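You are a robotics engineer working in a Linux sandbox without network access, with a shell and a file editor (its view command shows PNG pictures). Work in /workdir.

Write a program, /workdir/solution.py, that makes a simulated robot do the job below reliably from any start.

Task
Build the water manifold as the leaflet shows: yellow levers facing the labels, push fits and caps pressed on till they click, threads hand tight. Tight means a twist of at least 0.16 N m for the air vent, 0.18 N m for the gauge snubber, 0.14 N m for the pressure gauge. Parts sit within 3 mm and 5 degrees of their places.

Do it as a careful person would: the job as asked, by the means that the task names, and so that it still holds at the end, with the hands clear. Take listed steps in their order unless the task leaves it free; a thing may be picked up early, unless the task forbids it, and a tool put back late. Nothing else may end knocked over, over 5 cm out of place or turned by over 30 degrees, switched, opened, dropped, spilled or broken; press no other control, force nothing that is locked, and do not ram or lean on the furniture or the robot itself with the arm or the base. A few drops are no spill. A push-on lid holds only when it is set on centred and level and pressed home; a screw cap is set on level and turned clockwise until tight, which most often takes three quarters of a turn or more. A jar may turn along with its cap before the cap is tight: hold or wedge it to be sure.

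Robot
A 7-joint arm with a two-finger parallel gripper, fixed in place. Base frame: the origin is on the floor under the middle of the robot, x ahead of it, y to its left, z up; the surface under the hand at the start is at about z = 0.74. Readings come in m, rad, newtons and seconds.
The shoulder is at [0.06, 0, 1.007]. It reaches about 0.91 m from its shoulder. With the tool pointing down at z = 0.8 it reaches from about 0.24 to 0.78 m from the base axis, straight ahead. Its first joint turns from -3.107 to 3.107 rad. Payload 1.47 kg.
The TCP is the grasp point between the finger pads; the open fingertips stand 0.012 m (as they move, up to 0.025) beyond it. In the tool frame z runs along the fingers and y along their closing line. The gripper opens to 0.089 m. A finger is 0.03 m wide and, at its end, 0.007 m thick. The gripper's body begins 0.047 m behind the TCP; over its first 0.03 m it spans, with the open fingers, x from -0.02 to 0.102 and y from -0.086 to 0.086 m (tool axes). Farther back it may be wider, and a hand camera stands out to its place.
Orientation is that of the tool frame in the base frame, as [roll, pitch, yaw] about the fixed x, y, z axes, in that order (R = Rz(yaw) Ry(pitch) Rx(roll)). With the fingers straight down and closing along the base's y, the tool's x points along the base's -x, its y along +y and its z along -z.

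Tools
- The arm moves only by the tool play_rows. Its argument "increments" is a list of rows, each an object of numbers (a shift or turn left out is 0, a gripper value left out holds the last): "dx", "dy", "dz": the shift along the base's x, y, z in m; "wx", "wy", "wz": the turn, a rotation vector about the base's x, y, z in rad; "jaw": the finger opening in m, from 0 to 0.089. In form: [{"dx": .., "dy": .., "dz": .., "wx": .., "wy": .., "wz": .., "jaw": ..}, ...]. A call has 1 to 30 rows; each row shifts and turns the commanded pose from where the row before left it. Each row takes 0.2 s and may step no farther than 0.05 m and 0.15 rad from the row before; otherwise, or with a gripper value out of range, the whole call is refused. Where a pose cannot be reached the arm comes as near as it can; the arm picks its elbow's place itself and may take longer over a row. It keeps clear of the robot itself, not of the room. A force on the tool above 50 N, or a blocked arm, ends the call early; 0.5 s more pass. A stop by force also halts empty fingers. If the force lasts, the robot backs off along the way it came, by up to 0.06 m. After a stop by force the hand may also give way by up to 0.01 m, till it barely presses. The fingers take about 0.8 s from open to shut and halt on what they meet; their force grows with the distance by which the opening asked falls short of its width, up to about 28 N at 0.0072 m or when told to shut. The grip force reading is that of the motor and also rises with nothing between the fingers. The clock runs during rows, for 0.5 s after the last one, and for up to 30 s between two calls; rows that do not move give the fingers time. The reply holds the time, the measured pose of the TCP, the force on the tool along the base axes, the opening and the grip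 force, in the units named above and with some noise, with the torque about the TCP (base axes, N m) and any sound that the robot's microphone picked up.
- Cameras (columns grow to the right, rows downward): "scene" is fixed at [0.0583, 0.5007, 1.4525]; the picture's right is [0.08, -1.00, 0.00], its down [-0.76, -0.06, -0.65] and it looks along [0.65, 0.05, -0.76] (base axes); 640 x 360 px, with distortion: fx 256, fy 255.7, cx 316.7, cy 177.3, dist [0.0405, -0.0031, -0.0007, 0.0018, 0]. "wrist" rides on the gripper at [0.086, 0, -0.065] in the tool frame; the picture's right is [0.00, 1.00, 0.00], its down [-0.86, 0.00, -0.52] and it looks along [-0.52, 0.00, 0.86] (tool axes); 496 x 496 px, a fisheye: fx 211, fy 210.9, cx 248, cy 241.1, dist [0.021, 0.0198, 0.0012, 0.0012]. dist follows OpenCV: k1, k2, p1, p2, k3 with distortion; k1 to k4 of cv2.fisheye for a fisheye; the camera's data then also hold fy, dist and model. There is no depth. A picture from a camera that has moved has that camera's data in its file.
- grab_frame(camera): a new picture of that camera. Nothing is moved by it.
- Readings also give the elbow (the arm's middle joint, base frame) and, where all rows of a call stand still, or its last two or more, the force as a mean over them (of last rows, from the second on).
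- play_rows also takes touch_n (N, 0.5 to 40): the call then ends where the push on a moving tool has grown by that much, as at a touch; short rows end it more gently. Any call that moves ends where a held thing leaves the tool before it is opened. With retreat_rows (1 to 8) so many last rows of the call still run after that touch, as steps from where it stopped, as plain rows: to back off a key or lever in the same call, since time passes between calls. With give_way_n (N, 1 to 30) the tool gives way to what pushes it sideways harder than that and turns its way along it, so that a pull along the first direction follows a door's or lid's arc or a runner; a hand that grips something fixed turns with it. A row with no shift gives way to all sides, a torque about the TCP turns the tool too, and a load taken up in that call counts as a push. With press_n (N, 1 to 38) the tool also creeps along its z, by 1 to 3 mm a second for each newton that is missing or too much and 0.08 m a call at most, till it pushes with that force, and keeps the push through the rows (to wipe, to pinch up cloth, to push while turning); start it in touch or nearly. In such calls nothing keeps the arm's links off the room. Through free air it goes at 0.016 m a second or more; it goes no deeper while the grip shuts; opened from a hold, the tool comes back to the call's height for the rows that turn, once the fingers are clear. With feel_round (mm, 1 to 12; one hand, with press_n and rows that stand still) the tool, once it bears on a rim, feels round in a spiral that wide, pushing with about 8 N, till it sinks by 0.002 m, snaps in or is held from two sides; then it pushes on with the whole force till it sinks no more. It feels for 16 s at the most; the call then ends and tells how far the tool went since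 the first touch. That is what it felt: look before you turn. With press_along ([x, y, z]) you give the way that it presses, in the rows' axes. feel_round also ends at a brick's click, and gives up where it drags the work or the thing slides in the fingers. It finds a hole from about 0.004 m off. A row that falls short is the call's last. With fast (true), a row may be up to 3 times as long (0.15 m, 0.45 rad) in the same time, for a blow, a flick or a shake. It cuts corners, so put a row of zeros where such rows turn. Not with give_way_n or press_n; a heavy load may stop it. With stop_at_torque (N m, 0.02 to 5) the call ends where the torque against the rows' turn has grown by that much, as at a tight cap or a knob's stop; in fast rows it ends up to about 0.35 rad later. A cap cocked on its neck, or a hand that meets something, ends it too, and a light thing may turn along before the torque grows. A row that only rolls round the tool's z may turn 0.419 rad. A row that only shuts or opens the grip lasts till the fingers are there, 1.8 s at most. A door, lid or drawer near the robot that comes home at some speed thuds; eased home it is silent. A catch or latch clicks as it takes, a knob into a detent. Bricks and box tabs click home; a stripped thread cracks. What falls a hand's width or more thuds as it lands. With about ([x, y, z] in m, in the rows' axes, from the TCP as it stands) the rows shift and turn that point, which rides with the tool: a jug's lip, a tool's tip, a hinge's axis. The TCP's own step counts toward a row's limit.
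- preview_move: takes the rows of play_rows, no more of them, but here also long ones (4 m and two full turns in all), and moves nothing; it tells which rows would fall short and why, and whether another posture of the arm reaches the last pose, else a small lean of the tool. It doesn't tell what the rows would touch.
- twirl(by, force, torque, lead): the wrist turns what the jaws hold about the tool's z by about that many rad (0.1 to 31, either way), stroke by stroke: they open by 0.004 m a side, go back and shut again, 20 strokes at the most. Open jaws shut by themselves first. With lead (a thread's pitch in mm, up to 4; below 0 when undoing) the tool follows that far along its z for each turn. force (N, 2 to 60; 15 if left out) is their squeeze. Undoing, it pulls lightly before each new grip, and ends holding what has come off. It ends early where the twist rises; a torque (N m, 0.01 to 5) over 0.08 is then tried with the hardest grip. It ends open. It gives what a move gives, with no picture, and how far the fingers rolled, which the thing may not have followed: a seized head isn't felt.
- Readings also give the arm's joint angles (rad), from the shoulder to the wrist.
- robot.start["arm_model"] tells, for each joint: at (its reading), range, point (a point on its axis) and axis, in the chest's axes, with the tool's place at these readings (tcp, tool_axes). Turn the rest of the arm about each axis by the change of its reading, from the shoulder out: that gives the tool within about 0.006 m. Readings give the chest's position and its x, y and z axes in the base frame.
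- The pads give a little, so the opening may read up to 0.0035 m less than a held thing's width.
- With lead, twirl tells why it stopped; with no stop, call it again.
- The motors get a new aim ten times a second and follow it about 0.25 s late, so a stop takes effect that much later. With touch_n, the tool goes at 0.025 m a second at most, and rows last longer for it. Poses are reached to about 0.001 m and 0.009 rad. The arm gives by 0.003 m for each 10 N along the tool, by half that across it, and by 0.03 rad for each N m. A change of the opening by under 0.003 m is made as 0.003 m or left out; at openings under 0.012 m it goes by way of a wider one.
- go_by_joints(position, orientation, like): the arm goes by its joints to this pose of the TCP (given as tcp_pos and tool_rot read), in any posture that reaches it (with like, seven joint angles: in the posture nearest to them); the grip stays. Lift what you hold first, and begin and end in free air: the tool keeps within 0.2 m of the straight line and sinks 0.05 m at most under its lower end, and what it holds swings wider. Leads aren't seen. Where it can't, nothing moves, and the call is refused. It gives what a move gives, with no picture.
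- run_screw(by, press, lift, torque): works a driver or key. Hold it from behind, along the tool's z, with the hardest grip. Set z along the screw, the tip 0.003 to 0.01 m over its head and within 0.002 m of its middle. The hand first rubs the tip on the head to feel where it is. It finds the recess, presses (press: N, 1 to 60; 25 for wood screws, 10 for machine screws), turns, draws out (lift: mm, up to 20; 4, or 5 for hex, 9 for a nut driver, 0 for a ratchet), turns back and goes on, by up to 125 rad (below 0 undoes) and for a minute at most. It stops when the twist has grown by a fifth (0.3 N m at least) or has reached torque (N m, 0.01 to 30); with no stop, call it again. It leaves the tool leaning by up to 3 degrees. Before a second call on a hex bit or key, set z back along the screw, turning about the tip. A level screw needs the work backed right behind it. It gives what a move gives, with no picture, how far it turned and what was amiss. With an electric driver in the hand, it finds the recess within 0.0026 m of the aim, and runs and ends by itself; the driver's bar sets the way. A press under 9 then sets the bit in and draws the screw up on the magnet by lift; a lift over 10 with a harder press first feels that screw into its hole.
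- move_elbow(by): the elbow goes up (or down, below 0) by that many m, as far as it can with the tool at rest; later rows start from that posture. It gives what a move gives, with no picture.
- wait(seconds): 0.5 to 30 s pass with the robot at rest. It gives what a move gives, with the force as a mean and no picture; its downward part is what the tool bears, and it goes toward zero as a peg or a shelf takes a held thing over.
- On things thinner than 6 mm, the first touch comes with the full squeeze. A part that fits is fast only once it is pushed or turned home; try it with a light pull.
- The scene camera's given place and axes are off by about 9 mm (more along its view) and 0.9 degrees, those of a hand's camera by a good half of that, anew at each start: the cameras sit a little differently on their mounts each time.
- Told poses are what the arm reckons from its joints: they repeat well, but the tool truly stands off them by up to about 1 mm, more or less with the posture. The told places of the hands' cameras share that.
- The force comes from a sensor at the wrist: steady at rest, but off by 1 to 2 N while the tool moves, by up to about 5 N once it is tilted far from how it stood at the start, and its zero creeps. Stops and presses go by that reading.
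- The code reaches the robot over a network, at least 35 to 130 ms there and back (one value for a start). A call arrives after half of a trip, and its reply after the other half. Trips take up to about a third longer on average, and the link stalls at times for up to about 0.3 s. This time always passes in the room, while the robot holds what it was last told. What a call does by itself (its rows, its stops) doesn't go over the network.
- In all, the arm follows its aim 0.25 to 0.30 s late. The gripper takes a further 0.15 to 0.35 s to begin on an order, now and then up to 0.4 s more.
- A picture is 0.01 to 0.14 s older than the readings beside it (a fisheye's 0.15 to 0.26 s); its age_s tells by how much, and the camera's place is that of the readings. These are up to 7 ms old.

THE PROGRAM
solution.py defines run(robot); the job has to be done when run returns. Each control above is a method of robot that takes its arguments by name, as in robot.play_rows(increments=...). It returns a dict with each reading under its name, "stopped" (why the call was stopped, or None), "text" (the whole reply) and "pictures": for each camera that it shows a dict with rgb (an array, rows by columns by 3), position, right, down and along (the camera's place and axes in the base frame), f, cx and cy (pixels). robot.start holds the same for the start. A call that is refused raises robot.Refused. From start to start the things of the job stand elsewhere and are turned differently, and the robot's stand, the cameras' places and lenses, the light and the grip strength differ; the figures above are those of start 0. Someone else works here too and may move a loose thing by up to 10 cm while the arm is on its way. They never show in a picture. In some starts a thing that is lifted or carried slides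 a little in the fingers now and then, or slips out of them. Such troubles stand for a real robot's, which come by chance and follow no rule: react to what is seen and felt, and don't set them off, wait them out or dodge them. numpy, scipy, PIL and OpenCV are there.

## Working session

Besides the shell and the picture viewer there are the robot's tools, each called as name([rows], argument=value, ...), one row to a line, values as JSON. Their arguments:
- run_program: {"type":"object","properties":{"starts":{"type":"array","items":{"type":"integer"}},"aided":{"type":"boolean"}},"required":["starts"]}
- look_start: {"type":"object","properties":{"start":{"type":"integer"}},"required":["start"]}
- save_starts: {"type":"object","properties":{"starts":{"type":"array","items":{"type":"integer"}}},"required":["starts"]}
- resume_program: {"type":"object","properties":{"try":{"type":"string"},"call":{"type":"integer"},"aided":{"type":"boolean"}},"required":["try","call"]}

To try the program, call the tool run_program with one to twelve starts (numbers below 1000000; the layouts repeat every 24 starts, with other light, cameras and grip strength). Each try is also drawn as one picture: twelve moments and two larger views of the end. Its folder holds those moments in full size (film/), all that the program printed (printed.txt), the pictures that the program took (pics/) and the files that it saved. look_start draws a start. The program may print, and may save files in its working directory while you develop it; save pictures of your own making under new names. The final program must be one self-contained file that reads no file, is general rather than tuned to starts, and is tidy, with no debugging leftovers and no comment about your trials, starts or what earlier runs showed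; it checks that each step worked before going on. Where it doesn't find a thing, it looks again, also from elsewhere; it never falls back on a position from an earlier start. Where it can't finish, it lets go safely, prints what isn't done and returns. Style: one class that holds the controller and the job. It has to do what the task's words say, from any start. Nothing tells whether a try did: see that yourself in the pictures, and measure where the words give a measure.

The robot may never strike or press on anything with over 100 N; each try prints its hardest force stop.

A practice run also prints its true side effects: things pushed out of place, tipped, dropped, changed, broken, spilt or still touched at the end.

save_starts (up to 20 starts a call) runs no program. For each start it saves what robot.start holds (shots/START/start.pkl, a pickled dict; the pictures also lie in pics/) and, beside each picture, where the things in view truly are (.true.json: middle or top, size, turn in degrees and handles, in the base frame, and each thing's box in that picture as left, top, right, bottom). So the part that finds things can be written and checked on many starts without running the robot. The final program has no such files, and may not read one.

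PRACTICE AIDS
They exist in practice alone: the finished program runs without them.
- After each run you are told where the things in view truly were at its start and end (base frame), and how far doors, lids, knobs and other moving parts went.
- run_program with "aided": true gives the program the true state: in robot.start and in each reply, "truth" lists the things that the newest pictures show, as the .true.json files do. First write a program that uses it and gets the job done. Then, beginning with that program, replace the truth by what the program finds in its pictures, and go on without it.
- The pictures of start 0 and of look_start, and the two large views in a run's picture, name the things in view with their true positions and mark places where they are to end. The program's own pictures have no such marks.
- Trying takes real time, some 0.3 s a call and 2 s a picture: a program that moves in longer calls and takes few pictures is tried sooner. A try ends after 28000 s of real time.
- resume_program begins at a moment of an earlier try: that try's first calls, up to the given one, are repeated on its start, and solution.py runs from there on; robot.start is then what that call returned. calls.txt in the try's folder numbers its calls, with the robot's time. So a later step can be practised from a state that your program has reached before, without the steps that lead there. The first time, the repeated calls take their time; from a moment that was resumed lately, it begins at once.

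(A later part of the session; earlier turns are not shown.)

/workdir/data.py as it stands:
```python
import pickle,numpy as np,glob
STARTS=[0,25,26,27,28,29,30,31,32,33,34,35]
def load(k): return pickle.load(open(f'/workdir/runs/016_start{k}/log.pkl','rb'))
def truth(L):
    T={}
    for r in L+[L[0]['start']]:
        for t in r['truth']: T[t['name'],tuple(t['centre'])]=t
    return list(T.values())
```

```bash
cd /workdir; cat src/f_see.py src/g_parts.py
```

```text
    # ---- Cameras ----

    def look(self):
        self.note(self.robot.wait(seconds=0.5))
        return self.make_view(self.robot.grab_frame(camera="wrist")["pictures"]["wrist"])

    def look_from(self, along, across, height, heading):
        """Take a picture from about a place in the manifold's frame."""
        eye = self.on_bench([along, across, height])
        radius, azimuth = self.polar(eye)
        for share, lean in itertools.product((0, 0.15, 0.3, 0.6, 1), (28 * DEG, 38 * DEG, 15 * DEG, 0)):
            rot = hand(self.yaw + (90 + heading) * DEG, lean)
            pos = eye + share * (0.55 - radius) * turn(azimuth)[:, 0] - rot @ CAMERA
            pos[2] = max(pos[2], self.clear_height(pos, rot, WIDE))
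            if self.postures(pos[None], rot[None])[1][0]:
                break
        self.travel(pos, rot, WIDE)
        return self.look()

    def make_view(self, picture):
        rows, columns = np.indices(picture["rgb"].shape[:2])
        clear = np.ones(rows.shape, bool)
        if picture["model"] == "fisheye":
            aside = abs(columns - picture["cx"])
            clear = (np.hypot(aside, rows - picture["cy"]) < 232) & (rows < 365) & ((rows < 272) | (aside < 50))
        view = Record(lens=picture, eye=np.array(picture["position"]), mask=clear.astype(np.float32),
                      axes=np.array([picture["right"], picture["down"], picture["along"]]),
                      tones=tones(picture["rgb"]), edges=edge_tensor(picture["rgb"]))
        view.told = view.eye, view.axes
        if picture["model"] == "fisheye":
            view.eye, view.axes = self.remounted(view, self.mount)
        return view

    @staticmethod
    def remounted(view, mount):
        """A wrist view's eye and axes, given the error of the camera's mount."""
        eye, axes = view.told
        return eye + mount[:3] @ axes, rotation(mount[3:]) @ axes

    def bench_grid(self, step, height=0.0, area=BENCH):
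        """A level grid of points over the bench, with its rows along the manifold."""
        along, across = np.meshgrid(np.arange(*area[:2], step), np.arange(*area[2:], step))
        return self.on_bench(np.dstack([along, across, np.full_like(along, height)]))

    def on_bench(self, points):
        """From the manifold's frame to the base frame."""
        return self.origin + np.asarray(points) @ turn(self.yaw).T

    def match_views(self, views):
        """Spots of the bench seen in two views: both views' numbers and both pixels."""
        step, patch, slack = 1.1 * MM, 8, 12
        grid = self.bench_grid(step, 3 * MM)
        flats = []
        for view in views:
            pixels = project(view, grid)
            flat = sample(view.tones[..., 0], pixels)
            clear = (sample(view.mask, pixels) > 0.99) & (np.linalg.norm(grid - view.eye, axis=2) < 0.42)
            clear = cv2.erode(clear.astype(np.uint8), np.ones((2 * (patch + slack) + 1,) * 2), borderValue=0)
            flats.append((blur(flat, 0.7) - blur(flat, 5), clear))
        matches = []
        for (i, (first, clear_i)), (j, (second, clear_j)) in itertools.combinations(enumerate(flats), 2):
            corners = cv2.goodFeaturesToTrack(first, 150, 0.002, 9, mask=clear_i & clear_j, blockSize=7)
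            for x, y in [] if corners is None else corners[:, 0].astype(int):
                a, b = patch, patch + slack
                offset = peak_offset(cv2.matchTemplate(second[y - b:y + b + 1, x - b:x + b + 1],
                                                       first[y - a:y + a + 1, x - a:x + a + 1], cv2.TM_CCOEFF_NORMED))
                if offset is not None:
                    twin = grid[y, x] + turn(self.yaw)[:, :2] @ offset * step
                    matches.append([i, j, *project(views[i], grid[y, x]), *project(views[j], twin)])
        return np.array(matches).reshape(-1, 6)

    def calibrate(self, views):
        """Find how the wrist camera truly sits, and the bench's height, from overlapping views."""
        def triangulate(mount):
            eyes, axes = map(np.array, zip(*(self.remounted(view, mount) for view in views)))
            a, b = np.einsum("ni,nij->nj", rays[0], axes[first]), np.einsum("ni,nij->nj", rays[1], axes[second])
            normal, base = np.cross(a, b), eyes[second] - eyes[first]
            size = np.linalg.norm(normal, axis=1)
            s, t = ((np.cross(base, ray) * normal).sum(1) / size**2 for ray in (b, a))
            miss = (base * normal).sum(1) / size / np.hypot(s, t) * views[0].lens["f"]
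            return miss, eyes[first, 2] + a[:, 2] * s

        def misfit(mount, softness):
            miss = triangulate(mount)[0] / softness
            return np.r_[np.sign(miss) * np.sqrt(np.log1p(miss**2)), mount / np.repeat([0.005, 0.01], 3)]

        for _ in range(2):
            matches = self.match_views(views)
            if len(matches) < 100:
                raise Trouble("the views of the bench don't match")
            first, second = matches[:, :2].T.astype(int)
            rays = [fisheye_rays(views[0].lens, matches[:, k:k + 2]) for k in (2, 4)]
            for softness in (1.5, 0.5):
                self.mount = least_squares(misfit, self.mount, args=(softness,), x_scale=MM, max_nfev=12).x
            for view in views:
                view.eye, view.axes = self.remounted(view, self.mount)
        miss, heights = triangulate(self.mount)
        heights = heights[abs(miss) < 0.5]
        levels = self.origin[2] + np.arange(-12, 12, 0.1) * MM
        self.origin[2] = levels[np.exp(-((heights - levels[:, None]) / MM) ** 2).sum(1).argmax()]

    # ---- Finding the manifold ----

    def spot_manifold(self, view):
        """Roughly place the manifold by its copper pipe and its red and blue clamps."""
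        step = 5 * MM
        x, y = np.meshgrid(*[np.arange(-1.0, 1.0, step)] * 2)
        grid = np.dstack([x + self.shoulder[0], y + self.shoulder[1], np.full_like(x, self.origin[2] + 0.042)])
        pixels = project(view, grid)
        colour = sample(view.tones[..., 1:] - np.median(view.tones[view.mask > 0], 0)[1:], pixels)
        in_reach = (abs(np.hypot(x, y) - 0.62) < 0.27) & (sample(view.mask, pixels) > 0.99)
        in_reach &= unit(grid - view.eye) @ view.axes[2] > 0.45
        offsets = np.dstack(np.meshgrid(*[np.arange(-37, 38) * step] * 2))
        best = (0.0, None, None)
        for yaw in np.arange(0, 360, 5) * DEG:
            facing = in_reach & (abs(wrap(yaw + np.pi / 2 - np.arctan2(y, x))) < 70 * DEG)
            if not facing.any():
                continue
            along, across = np.moveaxis(offsets @ turn(yaw)[:2, :2], -1, 0)
            pattern = np.zeros((*along.shape, 2), np.float32)
            pattern[(abs(across) < 0.014) & (abs(along) < 0.17)] = 0.35, -0.25
            for middle, tint in CLAMPS:
                pattern[(abs(along - middle) < 0.007) & (abs(across) < 0.017)] = tint
            window = ((abs(across) < 0.035) & (abs(along) < 0.175)).astype(np.float32)
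            pattern = blur(pattern, 0.8)
            pattern = (pattern - pattern[window > 0].mean(0)) * window[..., None]
            match = sum(cv2.filter2D(colour[..., k], -1, pattern[..., k]) for k in (0, 1))
            spread = (cv2.filter2D((colour**2).sum(2), -1, window)
                      - (cv2.filter2D(colour, -1, window) ** 2).sum(2) / window.sum())
            score = facing * match / np.linalg.norm(pattern) / np.sqrt(spread + 0.002 * window.sum())
            if score.max() > best[0]:
                best = score.max(), grid.reshape(-1, 3)[score.argmax(), :2], yaw
        return best

    def fit_manifold(self, views):
        """Place the manifold exactly by the outlines of its stubs and ports."""
        def moves(points):
            axes = turn(self.yaw)
            return span * axes[:, 0], span * axes[:, 1], span * np.cross(UP, points - self.origin) / COLD_PORT

        for span in (8 * MM, 3 * MM, 1 * MM):
            sights = []
            for along, drums in [(u, STUB) for u in STUBS] + [(u, PORT) for u in (HOT_PORT, COLD_PORT)]:
                foot = self.on_bench([along, 0, 0])
                for view in sorted(views, key=lambda v: np.linalg.norm(v.eye - foot))[:6]:
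                    points, tangents = drum_outline(drums, view.eye - foot)
                    sights.append((view, points + foot, tangents))
            shares, strength = fit_outline(sights, moves, 2)
            along, across, twist = span * shares
            self.origin, self.yaw = self.on_bench([along, across, 0]), self.yaw + twist / COLD_PORT
        return strength

    def find_manifold(self):
        """Find the manifold from above, first where the scene camera suggests, and return that view."""
        guesses = [self.spot_manifold(self.make_view(self.robot.start["pictures"]["scene"]))[1:]]
        guesses += [(self.shoulder[:2] + 0.6 * turn(azimuth)[:2, 0], azimuth - np.pi / 2)
                    for azimuth in np.array([45, 0, 90, -45, -90]) * DEG]
        for place, yaw in guesses:
            if place is not None:
                self.origin[:2], self.yaw = place, yaw
                view = self.look_from(0, -0.08, 0.42, 0)
                score, place, yaw = self.spot_manifold(view)
                if score > 0.58:
                    self.origin[:2], self.yaw = place, yaw
                    return view
        raise Trouble("the manifold isn't to be seen")

    def manifold_posts(self):
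        posts = [(x, 0, 14.5 * MM, 52 * MM) for x in np.linspace(-0.175, 0.175, 36)]
        posts += [(x, y, 7 * MM, 55 * MM) for x, _ in CLAMPS for y in MM * np.array([-11, 0, 11, 18])]
        posts += [(x, y, 8 * MM, 12 * MM) for x in np.linspace(-0.193, 0.193, 33) for y in (-0.031, 0.031)]
        posts += [(x, y, 8 * MM, 12 * MM) for x in (-0.193, 0.193) for y in (-0.016, 0, 0.016)]
        posts += [(x, 0, *STUB[1, ::2]) for x in STUBS] + [(x, 0, *PORT[1, ::2]) for x in (HOT_PORT, COLD_PORT)]
        posts = np.array(posts)
        x, y, top = self.on_bench(posts[:, [0, 1, 3]]).T
        return np.c_[x, y, posts[:, 2], top]

    def rack_posts(self):
        """The rack, by the row of risers that stand in it."""
        feet = np.array([part.pos[:2] for part in self.loose if "riser" in part.name])
        if len(feet) < 2:
            return np.zeros((0, 4))
        middle = feet.mean(0)
        way = np.linalg.svd(feet - middle)[2][0]
        ends = (feet - middle) @ way
        return np.array([[*(middle + way * x + way[::-1] * [y, -y]), 9 * MM, self.origin[2] + 0.031]
                         for x in np.linspace(ends.min() - 0.018, ends.max() + 0.018, 22) for y in (-0.012, 0.012)])

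    # ---- Finding the parts ----

    @staticmethod
    def glance(view, grid):
        """The pixels of a grid of points in a view, and which of them it sees from well above."""
        pixels = project(view, grid)
        return pixels, (sample(view.mask, pixels) > 0.99) & (unit(view.eye - grid)[..., 2] > 0.6)

    def tints_at(self, views, grid):
        """The tints that most of the views show at a grid of points."""
        pixels, valid = zip(*(self.glance(view, grid) for view in views))
        return median_where(np.array([sample(v.tones, p) for v, p in zip(views, pixels)]), np.array(valid)) - self.wood

    def slants_at(self, views, grid):
        """The mean direction of the edges that the views show at a level grid, as a doubled angle's vector."""
        total, count = 0.0, 0.5
        for view in views:
            pixels, valid = self.glance(view, grid)
            xx, xy, yy = np.moveaxis(edge_tensor(sample(view.lens["rgb"], pixels)), -1, 0)
            total, count = total + np.array([xx - yy, xy]) * valid / (xx + yy + 0.001), count + valid
        return (total / count).astype(np.float32)

    def map_bench(self, views):
        """Find the wood's tint, the bench's extent and what covers it."""
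        self.wood = 0.0
        self.wood = np.median(self.tints_at(views, self.bench_grid(0.01, area=(-0.3, 0.3, -0.28, 0.06))), (0, 1))
        tints = blur(self.tints_at(views, self.bench_grid(CELL, 5 * MM)), 0.7)
        bare = ((abs(tints[..., 1]) < 0.1) & (abs(tints[..., 2] + 0.05) < 0.15)).astype(np.uint8)
        bare = cv2.morphologyEx(bare, cv2.MORPH_OPEN, np.ones((5, 5)))
        _, labels, stats, _ = cv2.connectedComponentsWithStats(bare)
        bare = (labels == 1 + stats[1:, cv2.CC_STAT_AREA].argmax()).astype(np.uint8)
        top = cv2.fillConvexPoly(np.zeros_like(bare), cv2.convexHull(cv2.findNonZero(bare)), 1)
        self.chart = Record(grey=tints[..., 2] > 0.1, inland=CELL * cv2.distanceTransform(top, cv2.DIST_L2, 5),
                            covered=CELL * cv2.distanceTransform(1 - bare, cv2.DIST_L2, 5))

    def map_clutter(self):
        """Make posts of the leaflet and the other things on the bench that aren't part of the job."""
        grid = self.bench_grid(CELL)
        known = np.vstack([self.fixtures] + [posts_of(part) for part in self.loose])
        apart = (np.linalg.norm(grid[..., None, :2] - known[:, :2], axis=-1) - known[:, 2]).min(-1) > 16 * MM
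        clutter = (self.chart.grey & apart & (self.chart.inland > 10 * MM)).astype(np.uint8)
        clutter = cv2.morphologyEx(clutter, cv2.MORPH_CLOSE, np.ones((7, 7)))
        _, labels, stats, _ = cv2.connectedComponentsWithStats(clutter)
        clutter = (clutter > 0) & (stats[labels, cv2.CC_STAT_AREA] > (0.03 / CELL) ** 2)
        behind = (grid - self.origin) @ turn(self.yaw)[:, 1] > 0.04
        tops = np.clip(np.cumsum(clutter & behind, 0) * CELL / np.tan(LEAFLET_LEAN) + 0.02, 0.045, 0.28)
        posts = np.dstack([grid[..., :2], np.full_like(tops, 2.5 * CELL), grid[..., 2] + tops])
        self.clutter = posts[::3, ::3][clutter[::3, ::3]]

    def likely_places(self, name, layers):
        """Where on the bench a kind's rim and tints show best, the likeliest first."""
        kind = KINDS[name]
        x, y = np.meshgrid(*[np.arange(-18, 19) * CELL / 2] * 2)
        radius = np.hypot(x, y) + 1e-9
        ring = np.exp(-((radius - kind.rim[0]) / (CELL / 2)) ** 2)
        score = np.maximum(0.02, sum(cv2.filter2D(slant, -1, ring / ring.sum() * weight / radius**2) for slant, weight
                                     in zip(layers(self.slants_at, kind.foot + kind.rim[1]), (x * x - y * y, 2 * x * y))))
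        for inner, outer, height, tint in kind.tints:
            zone = (radius >= inner) & (radius <= outer)
            match = resemblance(layers(self.tints_at, kind.foot + height), tint)
            score *= abs(cv2.filter2D(match, -1, zone / zone.sum())) ** (1 / len(kind.tints))
        peaks = (score == cv2.dilate(score, np.ones((11, 11)))) & (cv2.resize(self.chart.covered, score.shape[::-1]) < 0.033)
        return self.bench_grid(CELL / 2, kind.foot)[peaks][np.argsort(-score[peaks])]

    def likeness(self, part, views):
        """How well the tints at a part's place agree with its kind, from 0 to 1."""
        matches = []
        for inner, outer, height, tint in KINDS[part.name].tints:
            points = np.array([circle(radius, height, along, 16)[0] for radius in np.linspace(inner, outer, 3)
                               for along in (BAR_HOLES if part.name == "label bar" else [0.0])])
            matches.append(resemblance(self.tints_at(views, part.pos + points @ part.rot.T), tint).mean())
        return np.prod(matches) ** (1 / len(matches))

    @staticmethod
    def nearest(views, part, count=5):
        """The views that show a part best."""
        views = [view for view in views if sample(view.mask, project(view, part.pos)[None, None])[0, 0] > 0.99]
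        return sorted(views, key=lambda view: np.linalg.norm(view.eye - part.pos))[:count]

    @staticmethod
    def adjust(part, views, shifts=(), turns=(), lever=False):
        """Lay a part's outline on the edges in the views, and return how strong they are there.

        shifts holds vectors as long as the part may move either way, turns holds rotation vectors.
        """
        pivot = part.pos + part.rot[:, 2] * KINDS[part.name].height / 2
        amounts, strength = fit_outline(
            [part_outline(part, view, lever) for view in views],
            lambda points: [*shifts, *(np.cross(axis, points - pivot) for axis in turns)])
        twist = rotation(amounts[len(shifts):] @ np.reshape(turns, (-1, 3)))
        part.pos = pivot + twist @ (part.pos - pivot) + amounts[:len(shifts)] @ np.reshape(shifts, (-1, 3))
        part.rot = twist @ part.rot
        return strength

    def face(self, part, views):
        """Turn a valve to where its yellow lever shows, and the bar to where its holes and labels show."""
        yaws = np.arange(0, 360, 3) * DEG

        def tints(points):
            return self.tints_at(views, part.pos + np.array([MM * np.array(points) @ turn(yaw).T for yaw in yaws]))

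        if part.name == "valve":
            lever = tints([(x, -20.5, z) for x in (-4, -2, 0, 2, 4) for z in (44, 50, 56)])
            part.rot = turn(yaws[resemblance(lever, YELLOW).mean(1).argmax()])
            for span in (10 * DEG, 3 * DEG):
                self.adjust(part, views, turns=[span * UP], lever=True)
        elif part.name == "label bar":
            holes = resemblance(tints([(x, y, 14) for x in BAR_HOLES / MM for y in (-4, 0, 4)]), HOLE)
            white = resemblance(tints([(x, y, 14) for x in (-75, -25, 25, 75) for y in (-8, 0, 8)]), WHITE)
            part.rot = turn(yaws[(holes.mean(1) * white.mean(1)).argmax()])
            self.adjust(part, views, turns=[3 * DEG * UP])
            yaws = heading_of(part.rot) + np.array([0, np.pi])
            labels = tints([(x, y, 14) for x in (-100, -50, 50, 100) for y in (-15, -14, -13, 13, 14, 15)])
            redness = labels[..., 1] - labels[..., 2]
            part.rot = turn(yaws[(redness[:, :12].sum(1) - redness[:, 12:].sum(1)).argmax()])

    def locate(self, part, views, span):
        """Place a standing part exactly, within span of where it is thought to be; return how sure that is."""
        views = self.nearest(views, part)
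        if not views:
            return 0.0
        turns = [span / 0.1 * UP] * (part.name == "label bar")
        strength = self.adjust(part, views, span * np.eye(3)[:2], turns)
        return strength * self.likeness(part, views)

    def find_parts(self, views, wanted):
        """The standing parts in the views, at most as many of each kind as are wanted."""
        @functools.cache
        def layers(measure, height):
            return measure(views, self.bench_grid(CELL / 2, height))

        candidates = []
        for name, count in wanted.items():
            for pos in self.likely_places(name, layers)[:7 if name == "label bar" else count + 3] if count else []:
                part = Record(name=name, pos=pos, rot=np.eye(3))
                if name == "label bar":
                    self.face(part, views)
                part.sureness = self.locate(part, views, 3 * MM)
                candidates.append(part)
        parts, manifold = [], self.manifold_posts()
        for part in sorted(candidates, key=lambda candidate: -candidate.sureness):
            if (part.sureness > SURE and sum(other.name == part.name for other in parts) < wanted[part.name]
                    and gap_between(posts_of(part), np.vstack([manifold, *map(posts_of, parts)])) > -4 * MM):
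                parts.append(part)
                if part.name == "valve":
                    self.face(part, self.nearest(views, part))
        return parts
```

```bash
cd /workdir; cat src/h_plan.py src/i_job.py
```

```text
    # ---- Planning ----

    def seated(self, seat):
        """A part as it stands when it is home."""
        return Record(name=seat.name, pos=self.on_bench([seat.along, 0, seat.home]), rot=turn(self.yaw))

    def room(self, part, posts, grip, headings):
        """For each heading, the millimetres of room round the hand that holds a part; below zero if out of reach."""
        width, rots = grip.width, hand(headings, grip.lean)
        tcp = tcp_at(part, grip, rots)
        posts = posts[np.linalg.norm(posts[:, :2] - part.pos[:2], axis=1) + posts[:, 2] > KINDS[part.name].width / 2 + MM]
        if part.name == "valve" and not grip.flat:
            posts = np.vstack([posts, posts_of(part)[-3:]])
        room = np.full(len(headings), -1.0)
        free = np.flatnonzero((abs(np.sin(headings - heading_of(part.rot))) < 0.01) | (not grip.flat))
        room[free] = clearance(tcp[free, None] + hand_points(width, width + SLACK) @ rots[free].transpose(0, 2, 1), posts)
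        free = np.flatnonzero(room > 0)
        if len(free):
            reached = self.postures(np.vstack([tcp[free], tcp[free] + 0.07 * UP]), np.vstack([rots[free]] * 2))[1]
            room[free[~reached.reshape(2, -1).all(0)]] = -1
        return room / MM

    def within_grasp(self, part, posts, room=TIGHT):
        return any(self.room(part, posts, grip, heading_of(part.rot) + HEADINGS).max() >= room
                   for grip in KINDS[part.name].grips)

    def plan(self, part, goal, posts, sweep=False):
        """The cheapest way to take a part to a goal, or None; with sweep there must be room to screw it on."""
        def cost_of(room):
            return np.where(room < TIGHT, np.inf, 20 / np.clip(room, TIGHT, 10) - 2)

        headings, goal_headings, best = heading_of(part.rot) + HEADINGS, heading_of(goal.rot) + HEADINGS, None
        askew, goal_askew = (abs(wrap(angles - self.polar(thing.pos)[1]))
                             for angles, thing in ((headings, part), (goal_headings, goal)))
        for grip in KINDS[part.name].grips:
            if best and best.cost < grip.cost + 1:
                break
            if grip.flat and goal.pos[2] > self.origin[2] + 0.02:
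                continue
            pick_cost = cost_of(self.room(part, posts, grip, headings)) + 0.5 * askew + grip.cost
            if np.isinf(pick_cost.min()):
                continue
            goal_room = self.room(goal, posts, grip, goal_headings)
            for strides, stride_cost in ((16, 0.0), (12, 1.0), (8, 3.0), (5, 6.0)) if sweep else ((0, 0.0),):
                goal_cost = cost_of(np.min([np.roll(goal_room, k) for k in range(strides + 1)], 0))
                costs = pick_cost[:, None] + goal_cost + np.roll(goal_askew, strides // 2) + stride_cost
                if part.name in ("valve", "label bar"):
                    costs[~np.eye(len(HEADINGS), dtype=bool)] = np.inf
                i, j = np.unravel_index(costs.argmin(), costs.shape)
                if costs[i, j] < (best.cost if best else np.inf):
                    best = Record(part=part, grip=grip, heading=headings[i], pos=goal.pos, cost=costs[i, j],
                                  rot=turn(goal_headings[j] - headings[i]) @ part.rot, stroke=strides * HEADINGS[1])
        return best

    def plan_fit(self, part, seat, posts):
        if seat.name != "label bar":
            return self.plan(part, self.seated(seat), posts, sweep=seat.twist > 0)
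        goal, grip, ways = self.seated(seat), KINDS[seat.name].grips[0], []
        sides, rolls = np.array([0, np.pi]), np.arange(0, 11) * DEG
        for side, room in zip(sides, self.room(part, posts, grip, heading_of(part.rot) + sides)):
            rots = rotation(np.outer(rolls, goal.rot[:, 0])) @ hand(self.yaw + side, grip.lean)
            high, low = (rolls[self.postures(tcp_at(goal, grip, rots) + rise * UP, rots)[1]]
                         for rise in (seat.entry - seat.home + 0.012, 0.01))
            if room >= TIGHT and len(high) and len(low):
                high, low = (rotation(angles[0] * goal.rot[:, 0]) @ goal.rot for angles in (high, low))
                ways.append(Record(part=part, grip=grip, heading=heading_of(part.rot) + side, pos=goal.pos,
                                   rot=high, low_rot=low, cost=np.arccos(high[2, 2]) / DEG + 20 / room))
        return min(ways, key=lambda way: way.cost, default=None)

    def free_spots(self, part):
        """Places on the bench with much room round them and in easy reach, the best first."""
        grid = self.bench_grid(CELL)[::4, ::4][self.chart.inland[::4, ::4] > 0.035]
        posts = self.obstacles(part)
        length = np.linspace(-0.11, 0.11, 9) if part.name == "label bar" else [0.0]
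        gaps = np.min([np.linalg.norm(grid[:, None, :2] + along * turn(self.yaw)[:2, 0] - posts[:, :2], axis=2)
                       for along in length], 0) - posts[:, 2] - KINDS[part.name].width / 2
        room = (gaps - 0.4 * np.maximum(posts[:, 3] - self.origin[2] - 0.04, 0)).min(1)
        along, across, _ = ((grid - self.origin) @ turn(self.yaw)).T
        score = (np.minimum(room, 0.04) - 0.2 * np.maximum(abs(self.polar(grid)[0] - 0.52) - 0.08, 0)
                 - 0.3 * np.maximum(across + 0.13, 0) - 0.02 * np.linalg.norm(grid - part.pos, axis=1))
        score[(gaps.min(1) < 0.008) | (abs(along) + max(length) > 0.3)] = -1
        spots = []
        while len(spots) < 8 and score.max() > -1:
            spots.append(grid[score.argmax()])
            score[np.linalg.norm(grid - spots[-1], axis=1) < 0.03] = -1
        return spots

    def plan_aside(self, part):
        """A way to move a part to a free spot from which it can be fitted later, or None."""
        posts, seat = self.obstacles(part), self.open_seats(part.name)[0]
        if self.within_grasp(part, posts):
            for pos, yaw in itertools.product(self.free_spots(part), (0, 60, -60) if part.name == "valve" else (0,)):
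                spot = Record(name=part.name, pos=pos, rot=turn(self.yaw + yaw * DEG))
                way = self.plan(part, spot, posts)
                if way and self.plan_fit(spot, seat, self.obstacles_at(seat, part)):
                    return way
        return None

    def plan_down(self):
        """A free spot on which to stand the part in the hand."""
        part, grip, posts = self.held.part, self.held.grip, self.obstacles()
        for pos, yaw in itertools.product(self.free_spots(part), np.array([0, 60, -60, 120, -120, 180]) * DEG):
            spot = Record(name=part.name, pos=pos, rot=turn(self.yaw + yaw))
            if self.room(spot, posts, grip, hand_heading(spot.rot @ self.held.twist.T)[None])[0] > TIGHT:
                return spot
        raise Trouble(f"there is no room to put the {part.name} down")

    def open_seats(self, name):
        return [seat for seat in SEATS[len(self.fitted):] if seat.name == name]

    def obstacles_at(self, seat, part):
        """The posts that will stand when it is a seat's turn, leaving out the part meant for it."""
        coming = SEATS[len(self.fitted):SEATS.index(seat)]
        used = [other for other in self.loose if any(other.name == earlier.name for earlier in coming)]
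        return np.vstack([self.obstacles(part, *used), *(posts_of(self.seated(earlier)) for earlier in coming)])

    def next_move(self, seat):
        """The way to fit a part on the seat, or else to move one aside first; and whether it is the former."""
        for part in self.loose:
            if not self.within_grasp(part, self.obstacles_at(self.open_seats(part.name)[-1], part), TIGHT + 1):
                way = part.name == seat.name and self.plan_fit(part, seat, self.obstacles(part))
                if way:
                    return way, True
                if way := self.plan_aside(part):
                    return way, False
        parts = [part for part in self.loose if part.name == seat.name]
        ways = [way for part in parts if (way := self.plan_fit(part, seat, self.obstacles(part)))]
        if ways:
            return min(ways, key=lambda way: way.cost), True
        for part in parts:
            if way := self.plan_aside(part):
                return way, False
        for count, part in itertools.product((1, 2, 3), parts):
            near = [other for other in self.loose if other is not part and "riser" not in other.name
                    and gap_between(posts_of(other), posts_of(part)) < 0.09]
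            for group in itertools.combinations(near, count):
                if self.within_grasp(part, self.obstacles(part, *group)):
                    for other in group:
                        if way := self.plan_aside(other):
                            return way, False
        raise Lost(f"there is no {seat.name} within grasp")

    # ---- Handling parts ----

    def in_hand(self):
        """The held part, placed by the tool's measured pose."""
        tcp, rot = self.measured()
        part = self.held.part
        part.pos, part.rot = tcp + rot @ self.held.offset, rot @ self.held.twist
        return part

    def hold(self, part, grip):
        """Note how a part sits between the closed fingers."""
        tcp, rot = self.measured()
        offset, twist = (part.pos - tcp) @ rot, rot.T @ part.rot
        offset[1] = -(twist @ grip.centre)[1]
        self.held = Record(part=part, grip=grip, offset=offset, twist=twist)

    def tool_for(self, pos, rot):
        """The tool's pose that gives the held part a pose."""
        tool = rot @ self.held.twist.T
        return pos - tool @ self.held.offset, tool

    def pick(self, way):
        """Look at a part once more from above, and take it."""
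        part, grip, rot = way.part, way.grip, hand(way.heading, way.grip.lean)
        self.straighten()
        pos = tcp_at(part, grip, rot)
        self.travel(np.r_[pos[:2], max(pos[2] + 0.05, self.clear_height(pos, rot, WIDE))], rot, WIDE)
        if self.locate(part, [self.look()], 5 * MM) < SURE:
            raise Lost(f"the {part.name} isn't where it was")
        if part.name == "label bar":
            rot = hand(way.heading + np.arcsin(np.sin(heading_of(part.rot) - way.heading) * np.cos(heading_of(part.rot) - way.heading)), grip.lean)
        pos, gap = tcp_at(part, grip, rot), grip.width + SLACK
        above = np.r_[pos[:2], min(self.pos[2], self.clear_height(pos, rot, gap) - 0.01)]
        self.play(self.line(above, rot) + [gap], gap)
        self.settle(pos)
        if self.shift((pos[2] - self.measured()[0][2]) * UP, touch_n=5) and self.measured()[0][2] > pos[2] + 3 * MM:
            raise Lost(f"the hand met something on its way to the {part.name}")
        self.play([0.0])
        if abs(self.reply["finger_gap"] - grip.width) > 3.5 * MM:
            raise Lost(f"the fingers didn't get the {part.name}")
        self.loose = [other for other in self.loose if other is not part]
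        self.hold(part, grip)
        self.play(self.line(self.pos + 0.028 * UP, step=0.01))

    def check_hold(self):
        """See how the part sits in the fingers now; it may have slid or turned."""
        view, part, (_, rot) = self.look(), self.in_hand(), self.measured()
        self.tare = np.array(self.reply["ft_force"])
        for span in (8 * MM, 2 * MM):
            strength = self.adjust(part, [view], [span * np.cross(rot[:, 1], UP), span * UP], [span / 0.07 * rot[:, 1]])
        if part.name == "valve" and not self.held.grip.flat:
            for span in (12 * DEG, 3 * DEG):
                self.adjust(part, [view], turns=[span * part.rot[:, 2]], lever=True)
        self.hold(part, self.held.grip)
        return strength

    def bring(self, pos, rot):
        """Carry the held part to just above a place, and line it up there."""
        self.travel(*self.tool_for(pos + 0.012 * UP, rot))
        self.check_hold()
        self.play(self.line(*self.tool_for(pos + 0.005 * UP, rot)))
        self.settle(pos, self.held.offset)

    def lower(self, height):
        """Lower the held part till it touches or its foot is at a height; return how far above that it is."""
        self.shift((height - self.in_hand().pos[2]) * UP, touch_n=4)
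        return self.in_hand().pos[2] - height

    def put_down(self, spot):
        self.bring(spot.pos + 0.005 * UP, spot.rot)
        if self.lower(spot.pos[2] - 8 * MM) > 14 * MM:
            raise Lost("the spot isn't free")
        self.ease()
        part = self.in_hand()
        part.pos[2], part.rot = spot.pos[2], turn(heading_of(part.rot))
        self.let_go()
        self.loose.append(part)

    # ---- Fitting ----

    def enter(self, seat, way):
        """Start the held part on its seat, feeling for the way in if it lands on the rim."""
        mouth = self.on_bench([seat.along, 0, seat.entry])
        self.bring(mouth, way.rot)
        self.clicked = False
        depth = min(seat.entry - seat.home, 0.022)
        if self.lower(mouth[2] - depth) > depth - 3 * MM and not self.clicked:
            self.play([(self.pos, self.rot)] * 2, press_n=9, feel_round=4, press_along=[0, 0, -1])
            self.pos[2] -= max(0.0, self.load()[2]) * 0.7 * MM
            if self.in_hand().pos[2] > mouth[2] - 2 * MM and not self.clicked:
                raise Trouble(f"the {seat.name} doesn't go on")

    def press(self, depth):
        """Push straight down in steps, till a click, the full force, or depth is passed."""
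        floor = self.measured()[0][2] - depth
        for _ in range(25):
            load = self.load()
            if self.clicked or load[2] > PUSH or self.measured()[0][2] < floor:
                break
            self.shift(np.r_[np.clip(0.15 * load[:2], -1, 1), -np.clip((PUSH - load[2]) / 6, 1.5, 4)] * MM)
        self.ease()

    def press_from_above(self, seat, rise):
        """Push a part home with the fingertips on its top; it stands rise above its home."""
        part = self.seated(seat)
        top = part.pos + (KINDS[seat.name].height + rise) * UP
        gap = {"valve": 14 * MM, "label bar": 22 * MM}.get(seat.name, 0.0)
        posts = self.obstacles()
        posts = posts[np.linalg.norm(posts[:, :2] - top[:2], axis=1) > 0.01]
        for lean, heading in itertools.product(np.array([25, 38, 12]) * DEG, np.array([90, 75, 105, 60, 120]) * DEG):
            rot = hand(self.yaw + heading, lean)
            pos = top - rot @ [-14 * MM, 0, fingertip(gap)]
            if (self.postures(pos[None] + 0.02 * UP, rot[None])[1][0]
                    and clearance((pos + hand_points(gap, gap) @ rot.T)[None], posts)[0] > TIGHT * MM):
                break
        else:
            raise Trouble(f"the top of the {seat.name} is out of reach")
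        self.fitted.append(Record(name=part.name, pos=part.pos + rise * UP, rot=part.rot))
        try:
            self.travel(pos + 0.012 * UP, rot, gap)
        finally:
            self.fitted.pop()
        self.settle(pos)
        self.tare, self.clicked = np.array(self.reply["ft_force"]), False
        self.shift(-(0.018 + rise) * UP, touch_n=5)
        self.press(self.measured()[0][2] - pos[2] + rise + 8 * MM)
        self.shift(0.02 * UP)

    def screw_on(self, seat, way):
        """Turn the held part clockwise, stroke by stroke, till it is hand tight."""
        centre, held = self.in_hand().pos, self.held
        start, idle = hand_heading(self.rot), self.reply["wrist_torque"][2]
        turned, snug, twist = 0.0, False, 0.0
        while twist < seat.twist + SPARE_TWIST:
            used = wrap(start - hand_heading(self.rot))
            if turned > 5.5 * 2 * np.pi:
                raise Trouble(f"the {seat.name} doesn't get tight")
            if used > way.stroke - 2 * DEG:
                self.held = None
                self.play([held.grip.width + SLACK, *self.arc(centre, used, step=0.14), 0.0])
                self.held, used = held, 0.0
            angle = min(way.stroke - used, 3 * DEG if snug else np.pi)
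            before = hand_heading(self.rot)
            stopped = self.play(self.arc(centre, -angle, THREAD_LEAD * angle / (2 * np.pi)), stop_at_torque=0.18)
            turned += abs(wrap(before - hand_heading(self.rot))) + 0.01
            twist = self.reply["wrist_torque"][2] - idle
            snug = twist > 0.13 or (snug and used < 10 * DEG) or stopped
        self.ease()
        return turned

    def slide_on(self, seat, way):
        """Lower the bar along the risers till the palm is just above them."""
        self.play(self.line(*self.tool_for(way.pos + 0.011 * UP, way.low_rot), step=0.005), touch_n=6)
        self.ease()

    def inspect(self, seat):
        """The part on a seat as it is seen from the front, or None."""
        part = self.seated(seat)
        self.fitted.append(Record(name=part.name, pos=part.pos + 0.01 * UP, rot=part.rot))
        try:
            view = self.look_from(seat.along, -0.10, seat.home + KINDS[seat.name].height + 0.12, 0)
        finally:
            self.fitted.pop()
        for span in (12 * MM, 3 * MM):
            part.sureness = self.adjust(part, [view], [span * UP, 2 * MM * part.rot[:, 0]])
        if part.name == "valve":
            for span in (15 * DEG, 3 * DEG):
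                self.adjust(part, [view], turns=[span * UP], lever=True)
        return part if part.sureness > SURE else None

    def install(self, seat, way):
        self.enter(seat, way)
        if seat.twist:
            self.screw_on(seat, way)
        elif seat.name == "label bar":
            self.slide_on(seat, way)
        else:
            self.press(self.in_hand().pos[2] - way.pos[2] + 4 * MM)
        self.let_go()
        clicked = self.clicked
        part = self.inspect(seat)
        if not part:
            raise Lost(f"the {seat.name} isn't on its seat")
        if not seat.twist and not clicked:
            self.press_from_above(seat, max(0.0, part.pos[2] - way.pos[2]))
            self.inspect(seat)
        self.fitted.append(self.seated(seat))

    # ---- The job ----

    def take_stock(self, views=()):
        """Look over the bench for the parts that are still to be fitted, from other places too if one is missing."""
        wanted, views = {name: len(self.open_seats(name)) for name in KINDS}, list(views)
        for aside, turned in ((0.0, 0), (0.04, -35)):
            views += [self.look_from(x + aside, y + aside, z, heading + turned * np.sign(heading or 1))
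                      for x, y, z, heading in SURVEY[::-1 if turned else 1]]
            if not self.chart:
                self.calibrate(views)
                if self.fit_manifold(views) < SURE:
                    raise Trouble("the manifold's stubs aren't to be seen")
                self.map_bench(views)
            self.loose = self.find_parts(views, wanted)
            if len(self.loose) == sum(wanted.values()):
                break

    def recover(self):
        """Get clear after a mishap, stand down what is in the hand, and look at the bench anew."""
        if self.held:
            self.ease()
            self.shift(0.03 * UP, touch_n=12)
            self.put_down(self.plan_down())
        else:
            self.let_go()
        self.take_stock()

    def fit(self, seat):
        for _ in range(ATTEMPTS):
            try:
                for _ in range(6):
                    way, fits = self.next_move(seat)
                    self.pick(way)
                    if fits:
                        return self.install(seat, way)
                    self.put_down(way)
            except Trouble as trouble:
                print(f"Trying again: {trouble}.")
                self.recover()
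        raise Trouble(f"the {seat.name} couldn't be fitted")

    def run(self):
        try:
            self.take_stock([self.find_manifold()])
            self.fixtures = np.vstack([self.manifold_posts(), self.rack_posts()])
            self.map_clutter()
            for seat in SEATS:
                self.fit(seat)
            print("The manifold is built.")
        except Trouble as trouble:
            print(f"Stopped: {trouble}. Not done: {', '.join(seat.name for seat in SEATS[len(self.fitted):])}.")
        self.look_from(0, -0.16, 0.34, 0)


def run(robot):
    Fitter(robot).run()
```

```bash
cd /workdir; cat devlog.py build.sh mock2.py dev.py
```

```text
# ======== development only ========
import pickle as _pk, time as _tm, traceback as _tb
_F = open('trace.txt', 'w', buffering=1); _PICS = []; _N = [0]
np.set_printoptions(suppress=True, linewidth=250, precision=1)
_SKIP = ('t','mean force','stops so far','tcp_pos','tool_rot','ft_force','wrist_torque','finger_gap','gripper_force','joint angles','elbow','chest position','chest axes',"joints allow a turn about the tool's z of")
def _B(s, p): return (p - s.origin) @ turn(s.yaw) * 1e3
def _L(s, *a): print('%d %.0f' % (_N[0], s.reply['t']), *a, file=_F)
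def _P(s, p): return '%s %s yaw %.1f tilt %.1f' % (p.name, _B(s, p.pos), wrap(heading_of(p.rot) - s.yaw) / DEG, np.arccos(min(1, p.rot[2, 2])) / DEG)
class _Rb:
    def __init__(s, robot): s.r = robot; s.start = robot.start; s.Refused = robot.Refused; s.f = None
    def __getattr__(s, n):
        def call(**k):
            r = getattr(s.r, n)(**k); _N[0] += 1; f = s.f
            if n == 'grab_frame':
                p = dict(r['pictures'][k['camera']]); p['rgb'] = cv2.imencode('.png', p['rgb'])[1]
                with open('pics.pkl', 'ab') as o: _pk.dump(dict(n=_N[0], pic=p, truth=r.get('truth'), reply={a: b for a, b in f.reply.items() if a != 'truth'}, held=f.held, mount=f.mount, origin=f.origin, yaw=f.yaw, wood=f.wood), o)
            elif n != 'wait' or 'heard' in r['text']:
                t = np.array(r['tcp_pos']); R = Rotation.from_euler('xyz', r['tool_rot']).as_matrix()
                ex = [l[:170] for l in r['text'].split('\n') if l.split(':')[0] not in _SKIP]
                print('    %d %.1f' % (_N[0], r['t']), len(k.get('increments', ())), {a: b for a, b in k.items() if a not in ('increments', 'position', 'orientation', 'like')} or '',
                      ('foot %s' % _B(f, t + R @ f.held.offset)) if f.held else 'tcp %s' % _B(f, t), 'e', (t - f.pos) * 1e3, 'F', r['ft_force'] - f.tare, 'T', r['wrist_torque'][2], 'g %.1f' % (r['finger_gap'] * 1e3), 'j3 %.1f' % r['joint angles'][2], ex or '', file=_F)
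            return r
        return call
def _wrap(name, before=None, after=None):
    raw = Fitter.__dict__[name]; fn = getattr(Fitter, name)
    def w(s, *a, **k):
        st = before(s, *a) if before else None
        try: r = fn(s, *a, **k)
        except Trouble as e:
            if not hasattr(e, 'told'): e.told = 1; _L(s, 'TROUBLE in', name, e)
            raise
        if after: after(s, r, st, *a)
        return r
    setattr(Fitter, name, w)
def _hold(s): p = s.in_hand(); return p.pos.copy(), p.rot.copy()
def _hold2(s, r, st):
    p = s.in_hand(); R = s.measured()[1]; w = rotation_vector(p.rot @ st[1].T); m = p.rot[:, 2] - st[1][:, 2]; d = p.pos - st[0]; fw = np.cross(UP, R[:, 1])
    _L(s, 'HOLD', p.name, 'str %s foot fw %.1f up %.1f tilt %.1f yaw %.1f' % (r and round(r, 2), d @ fw * 1e3, d[2] * 1e3, w @ R[:, 1] / DEG, w[2] / DEG))
def _stock(s, r, st, *a):
    _L(s, 'STOCK', len(s.loose), 'origin', (s.origin * 1e3), 'yaw %.2f' % (s.yaw / DEG), 'mount', s.mount * 1e3)
    for p in s.loose: _L(s, '  ', _P(s, p), '%.2f' % p.sureness)
def _loc(s, r, st, p, v, span):
    if len(v) == 1: _L(s, 'LOCATE', p.name, '%.2f' % r, _B(s, p.pos) - _B(s, st))
_wrap('check_hold', _hold, _hold2)
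_wrap('take_stock', None, _stock)
_wrap('locate', lambda s, p, *a: p.pos.copy(), _loc)
_wrap('next_move', None, lambda s, r, st, seat: _L(s, 'MOVE', 'fit' if r[1] else 'aside', _P(s, r[0].part), '>', _B(s, r[0].pos), 'lean %.0f h %.0f ahead %.0f flat %d head %.0f cost %.1f' % (r[0].grip.lean / DEG, r[0].grip.height * 1e3, r[0].grip.ahead * 1e3, r[0].grip.flat, wrap(r[0].heading - s.yaw - np.pi / 2) / DEG, r[0].cost)))
_wrap('inspect', None, lambda s, r, st, seat: _L(s, 'INSPECT', r and (_P(s, r), 'rise %.1f' % ((r.pos[2] - s.origin[2] - seat.home) * 1e3), '%.2f' % r.sureness), 'clicked', s.clicked))
_wrap('screw_on', None, lambda s, r, st, *a: _L(s, 'SCREWED', r))
for _n in ('pick', 'enter', 'press', 'press_from_above', 'put_down', 'recover', 'slide_on', 'install', 'fit'):
    if _n in Fitter.__dict__: _wrap(_n, lambda s, *a, n=_n: n in ('install', 'fit') or _L(s, n))
def run(robot):
    rb = _Rb(robot); f = rb.f = Fitter(rb); t0 = _tm.time()
    try: f.run()
    except Exception: print(_tb.format_exc()[-700:]); _F.write(_tb.format_exc())
    print('real %.0f s' % (_tm.time() - t0))
cd /workdir; cat src/*.py > solution.py; [ "$1" = final ] || cat devlog.py >> solution.py; python3 -m py_compile solution.py; wc -l solution.py
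# kinematic mock: perception is replaced by the stored survey's results
import sys,os,pickle,numpy as np
from scipy.spatial.transform import Rotation as Rot
from data import *
k=int(sys.argv[1]); L=load(k); os.makedirs('/tmp/m%d'%k,exist_ok=True); os.chdir('/tmp/m%d'%k)
if os.path.exists('pics.pkl'): os.remove('pics.pkl')
G={}; exec(compile(open('/workdir/solution.py').read(),'/workdir/solution.py','exec'),G); F=G['Fitter']; S={}
class Mock:
    class Refused(Exception): pass
    def __init__(s): s.start=L[0]['start']; s.p=np.array(s.start['tcp_pos']); s.R=Rot.from_euler('xyz',s.start['tool_rot']); s.g=.089; s.t=0; s.T=0; s.worst=1; s.miss=0
    def rep(s,text=''): return {**s.start,'t':s.t,'text':text,'tcp_pos':list(s.p),'tool_rot':list(s.R.as_euler('xyz')),'pictures':{},'finger_gap':s.g,'wrist_torque':[0,0,s.T]}
    def play_rows(s,increments,**k):
        assert 1<=len(increments)<=30; f=S['f']; P=[];R=[]
        for w in increments:
            d=[w.get(a,0) for a in('dx','dy','dz')];r=[w.get(a,0) for a in('wx','wy','wz')]
            assert np.linalg.norm(d)<=.05 and np.linalg.norm(r)<=.15,w
            s.p=s.p+d; s.R=Rot.from_rotvec(r)*s.R; s.t+=.2 if 'touch_n' not in k else max(.2,np.linalg.norm(d)/.025); P.append(s.p);R.append(s.R.as_matrix())
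            if 'jaw' in w: s.g=w['jaw'] or S['w']; s.t+=.8*(len(w)==1)
        ok=f.postures(np.array(P),np.array(R))[1]
        if not ok.all(): print('  unreachable',(~ok).sum(),'of',len(ok),'r',f.polar(np.array(P)[~ok])[0].round(2)[:3],'z',np.array(P)[~ok,2].round(2)[:3],len(f.fitted),f.held and f.held.part.name)
        s.t+=.6; s.T=s.T+.03 if 'stop_at_torque' in k else s.T
        return s.rep('heard: snap' if f.held and len(increments)==1 and not k else '')
    def go_by_joints(s,position,orientation,like): s.p=np.array(position); s.R=Rot.from_euler('xyz',orientation); return s.rep()
    def wait(s,seconds): s.t+=seconds; return s.rep()
    def grab_frame(s,camera): return {'pictures':{camera:L[0]['pictures']['wrist']},'truth':[]}
init=F.__init__
def ini(f,r): init(f,r); S['f']=f
F.__init__=ini
def cal(f,v): f.mount,f.origin,f.yaw=pickle.load(open(f'/workdir/cal/{k}.pkl','rb'))
F.calibrate=cal; F.fit_manifold=lambda f,v:1; mb=F.map_bench
F.map_bench=lambda f,v: mb(f,[f.make_view(r['pictures']['wrist']) for r in L])
F.find_parts=lambda f,v,w: pickle.load(open(f'/workdir/cal/p{k}.pkl','rb'))[1]
F.locate=lambda *a:1; F.adjust=lambda *a,**k:1; pk=F.pick
def pick(f,w): S['w']=w.grip.width; pk(f,w)
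F.pick=pick
m=Mock(); G['run'](m); print('sim time',m.t)
import glob,time,sys,pickle
exec(compile(''.join(open(f).read() for f in sorted(glob.glob('/workdir/src/*.py'))),'job','exec'))
from data import *
np.set_printoptions(suppress=True,linewidth=200,precision=3)
def blank():
    f=object.__new__(Fitter); f.mount=np.zeros(6); f.origin=np.array([0,0,.74]); f.shoulder=np.array([.06,0,1.007]); return f
def ready(k):
    L=load(k); f=blank(); f.mount,f.origin,f.yaw=pickle.load(open(f'/workdir/cal/{k}.pkl','rb'))
    return f,[f.make_view(r['pictures']['wrist']) for r in L],truth(L)
```

```bash
cd /workdir; sh build.sh; time python3 mock2.py 0; grep -c . /tmp/m0/trace.txt; grep MOVE /tmp/m0/trace.txt
```

```text
1407 solution.py
  unreachable 2 of 2 r [0.4 0.4] z [0.8 0.8] 3 None
  unreachable 1 of 3 r [0.4] z [0.8] 3 vent cap
  unreachable 2 of 2 r [0.7 0.7] z [0.9 0.9] 15 None
  unreachable 2 of 16 r [0.7 0.7] z [0.9 1. ] 15 None
  unreachable 2 of 3 r [0.5 0.5] z [0.8 0.8] 15 test cap
  unreachable 2 of 3 r [0.5 0.5] z [0.8 0.8] 17 test cap
  unreachable 2 of 3 r [0.5 0.5] z [0.8 0.8] 18 test cap
The manifold is built.
real 71 s
sim time 672.7000000000096
463
48 60 MOVE fit gauge snubber [  23.7 -153.5    0. ] yaw 45.1 tilt 0.0 > [165.  -0.  58.] lean 25 h 4 ahead 0 flat 0 head 0 cost 2.1
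83 129 MOVE fit pressure gauge [ 223.8 -161.5    0. ] yaw 45.1 tilt 0.0 > [165.  -0.  84.] lean 25 h 12 ahead 0 flat 0 head -30 cost 1.1
116 195 MOVE fit air vent [-41.9 -77.9   0. ] yaw 45.1 tilt 0.0 > [-165.    0.   59.] lean 25 h 25 ahead 0 flat 0 head 83 cost 0.8
151 273 MOVE fit vent cap [ -54.3 -283.2    0. ] yaw 45.1 tilt 0.0 > [-165.    0.  113.] lean 25 h 3 ahead 0 flat 0 head -7 cost 2.2
169 293 MOVE fit valve [-114.1 -241.4    0. ] yaw 141.0 tilt 0.0 > [-103.    0.   58.] lean 25 h 34 ahead 0 flat 0 head 141 cost 2.6
188 320 MOVE fit valve [-258.1  -82.1    0. ] yaw -51.2 tilt 0.0 > [-53.  -0.  58.] lean 12 h 34 ahead 0 flat 0 head -51 cost 5.1
207 343 MOVE fit valve [-237.3 -287.1    0. ] yaw -148.4 tilt 0.0 > [-3.  0. 58.] lean 25 h 43 ahead 0 flat 0 head -141 cost 5.8
226 370 MOVE fit valve [-193.5 -220.6    0. ] yaw -9.4 tilt 0.0 > [47.  0. 58.] lean 25 h 43 ahead 0 flat 0 head -2 cost 5.9
245 392 MOVE fit valve [-239.1 -218.     0. ] yaw -1.0 tilt 0.0 > [97. -0. 58.] lean 25 h 34 ahead 0 flat 0 head -1 cost 3.1
264 417 MOVE fit red riser [-198.7 -155.7    8. ] yaw 45.1 tilt 0.0 > [-103.    0.   98.] lean 25 h 50 ahead 0 flat 0 head 75 cost 0.6
283 440 MOVE fit red riser [-102.6 -150.7    8. ] yaw 45.1 tilt 0.0 > [-53.  -0.  98.] lean 25 h 50 ahead 0 flat 0 head -67 cost 1.0
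302 465 MOVE fit blue riser [-150.8 -153.     8. ] yaw 45.1 tilt 0.0 > [-3.  0. 98.] lean 25 h 50 ahead 0 flat 0 head 8 cost 0.5
321 487 MOVE fit blue riser [-246.7 -158.     8. ] yaw 45.1 tilt 0.0 > [47.  0. 98.] lean 25 h 50 ahead 0 flat 0 head 15 cost 0.6
340 511 MOVE fit blue riser [ -55.5 -147.6    8. ] yaw 45.1 tilt 0.0 > [97. -0. 98.] lean 25 h 50 ahead 0 flat 0 head 0 cost 0.7
359 534 MOVE fit label bar [137.1 -89.8   0. ] yaw -0.1 tilt 0.0 > [ -3.   0. 118.] lean 0 h 3 ahead 0 flat 1 head -90 cost 12.8
378 563 MOVE fit test cap [ 170.8 -283.2    0. ] yaw 45.1 tilt 0.0 > [-103.    0.  187.] lean 25 h 4 ahead 0 flat 0 head -30 cost 0.0
397 585 MOVE fit test cap [ 119. -156.    0.] yaw 45.1 tilt 0.0 > [-53.  -0. 187.] lean 25 h 4 ahead 0 flat 0 head -22 cost 0.5
416 607 MOVE fit test cap [  68.8 -260.9    0. ] yaw 45.1 tilt 0.0 > [ -3.   0. 187.] lean 25 h 4 ahead 0 flat 0 head -22 cost 0.6
435 628 MOVE fit test cap [   7.  -239.5    0. ] yaw 45.1 tilt 0.0 > [ 47.   0. 187.] lean 25 h 4 ahead 0 flat 0 head -7 cost 0.6
454 649 MOVE fit test cap [  57.6 -207.3    0. ] yaw 45.1 tilt 0.0 > [ 97.  -0. 187.] lean 25 h 4 ahead 0 flat 0 head -22 cost 0.7
real	1m11.727s
user	1m5.930s
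sys	0m5.862s
```

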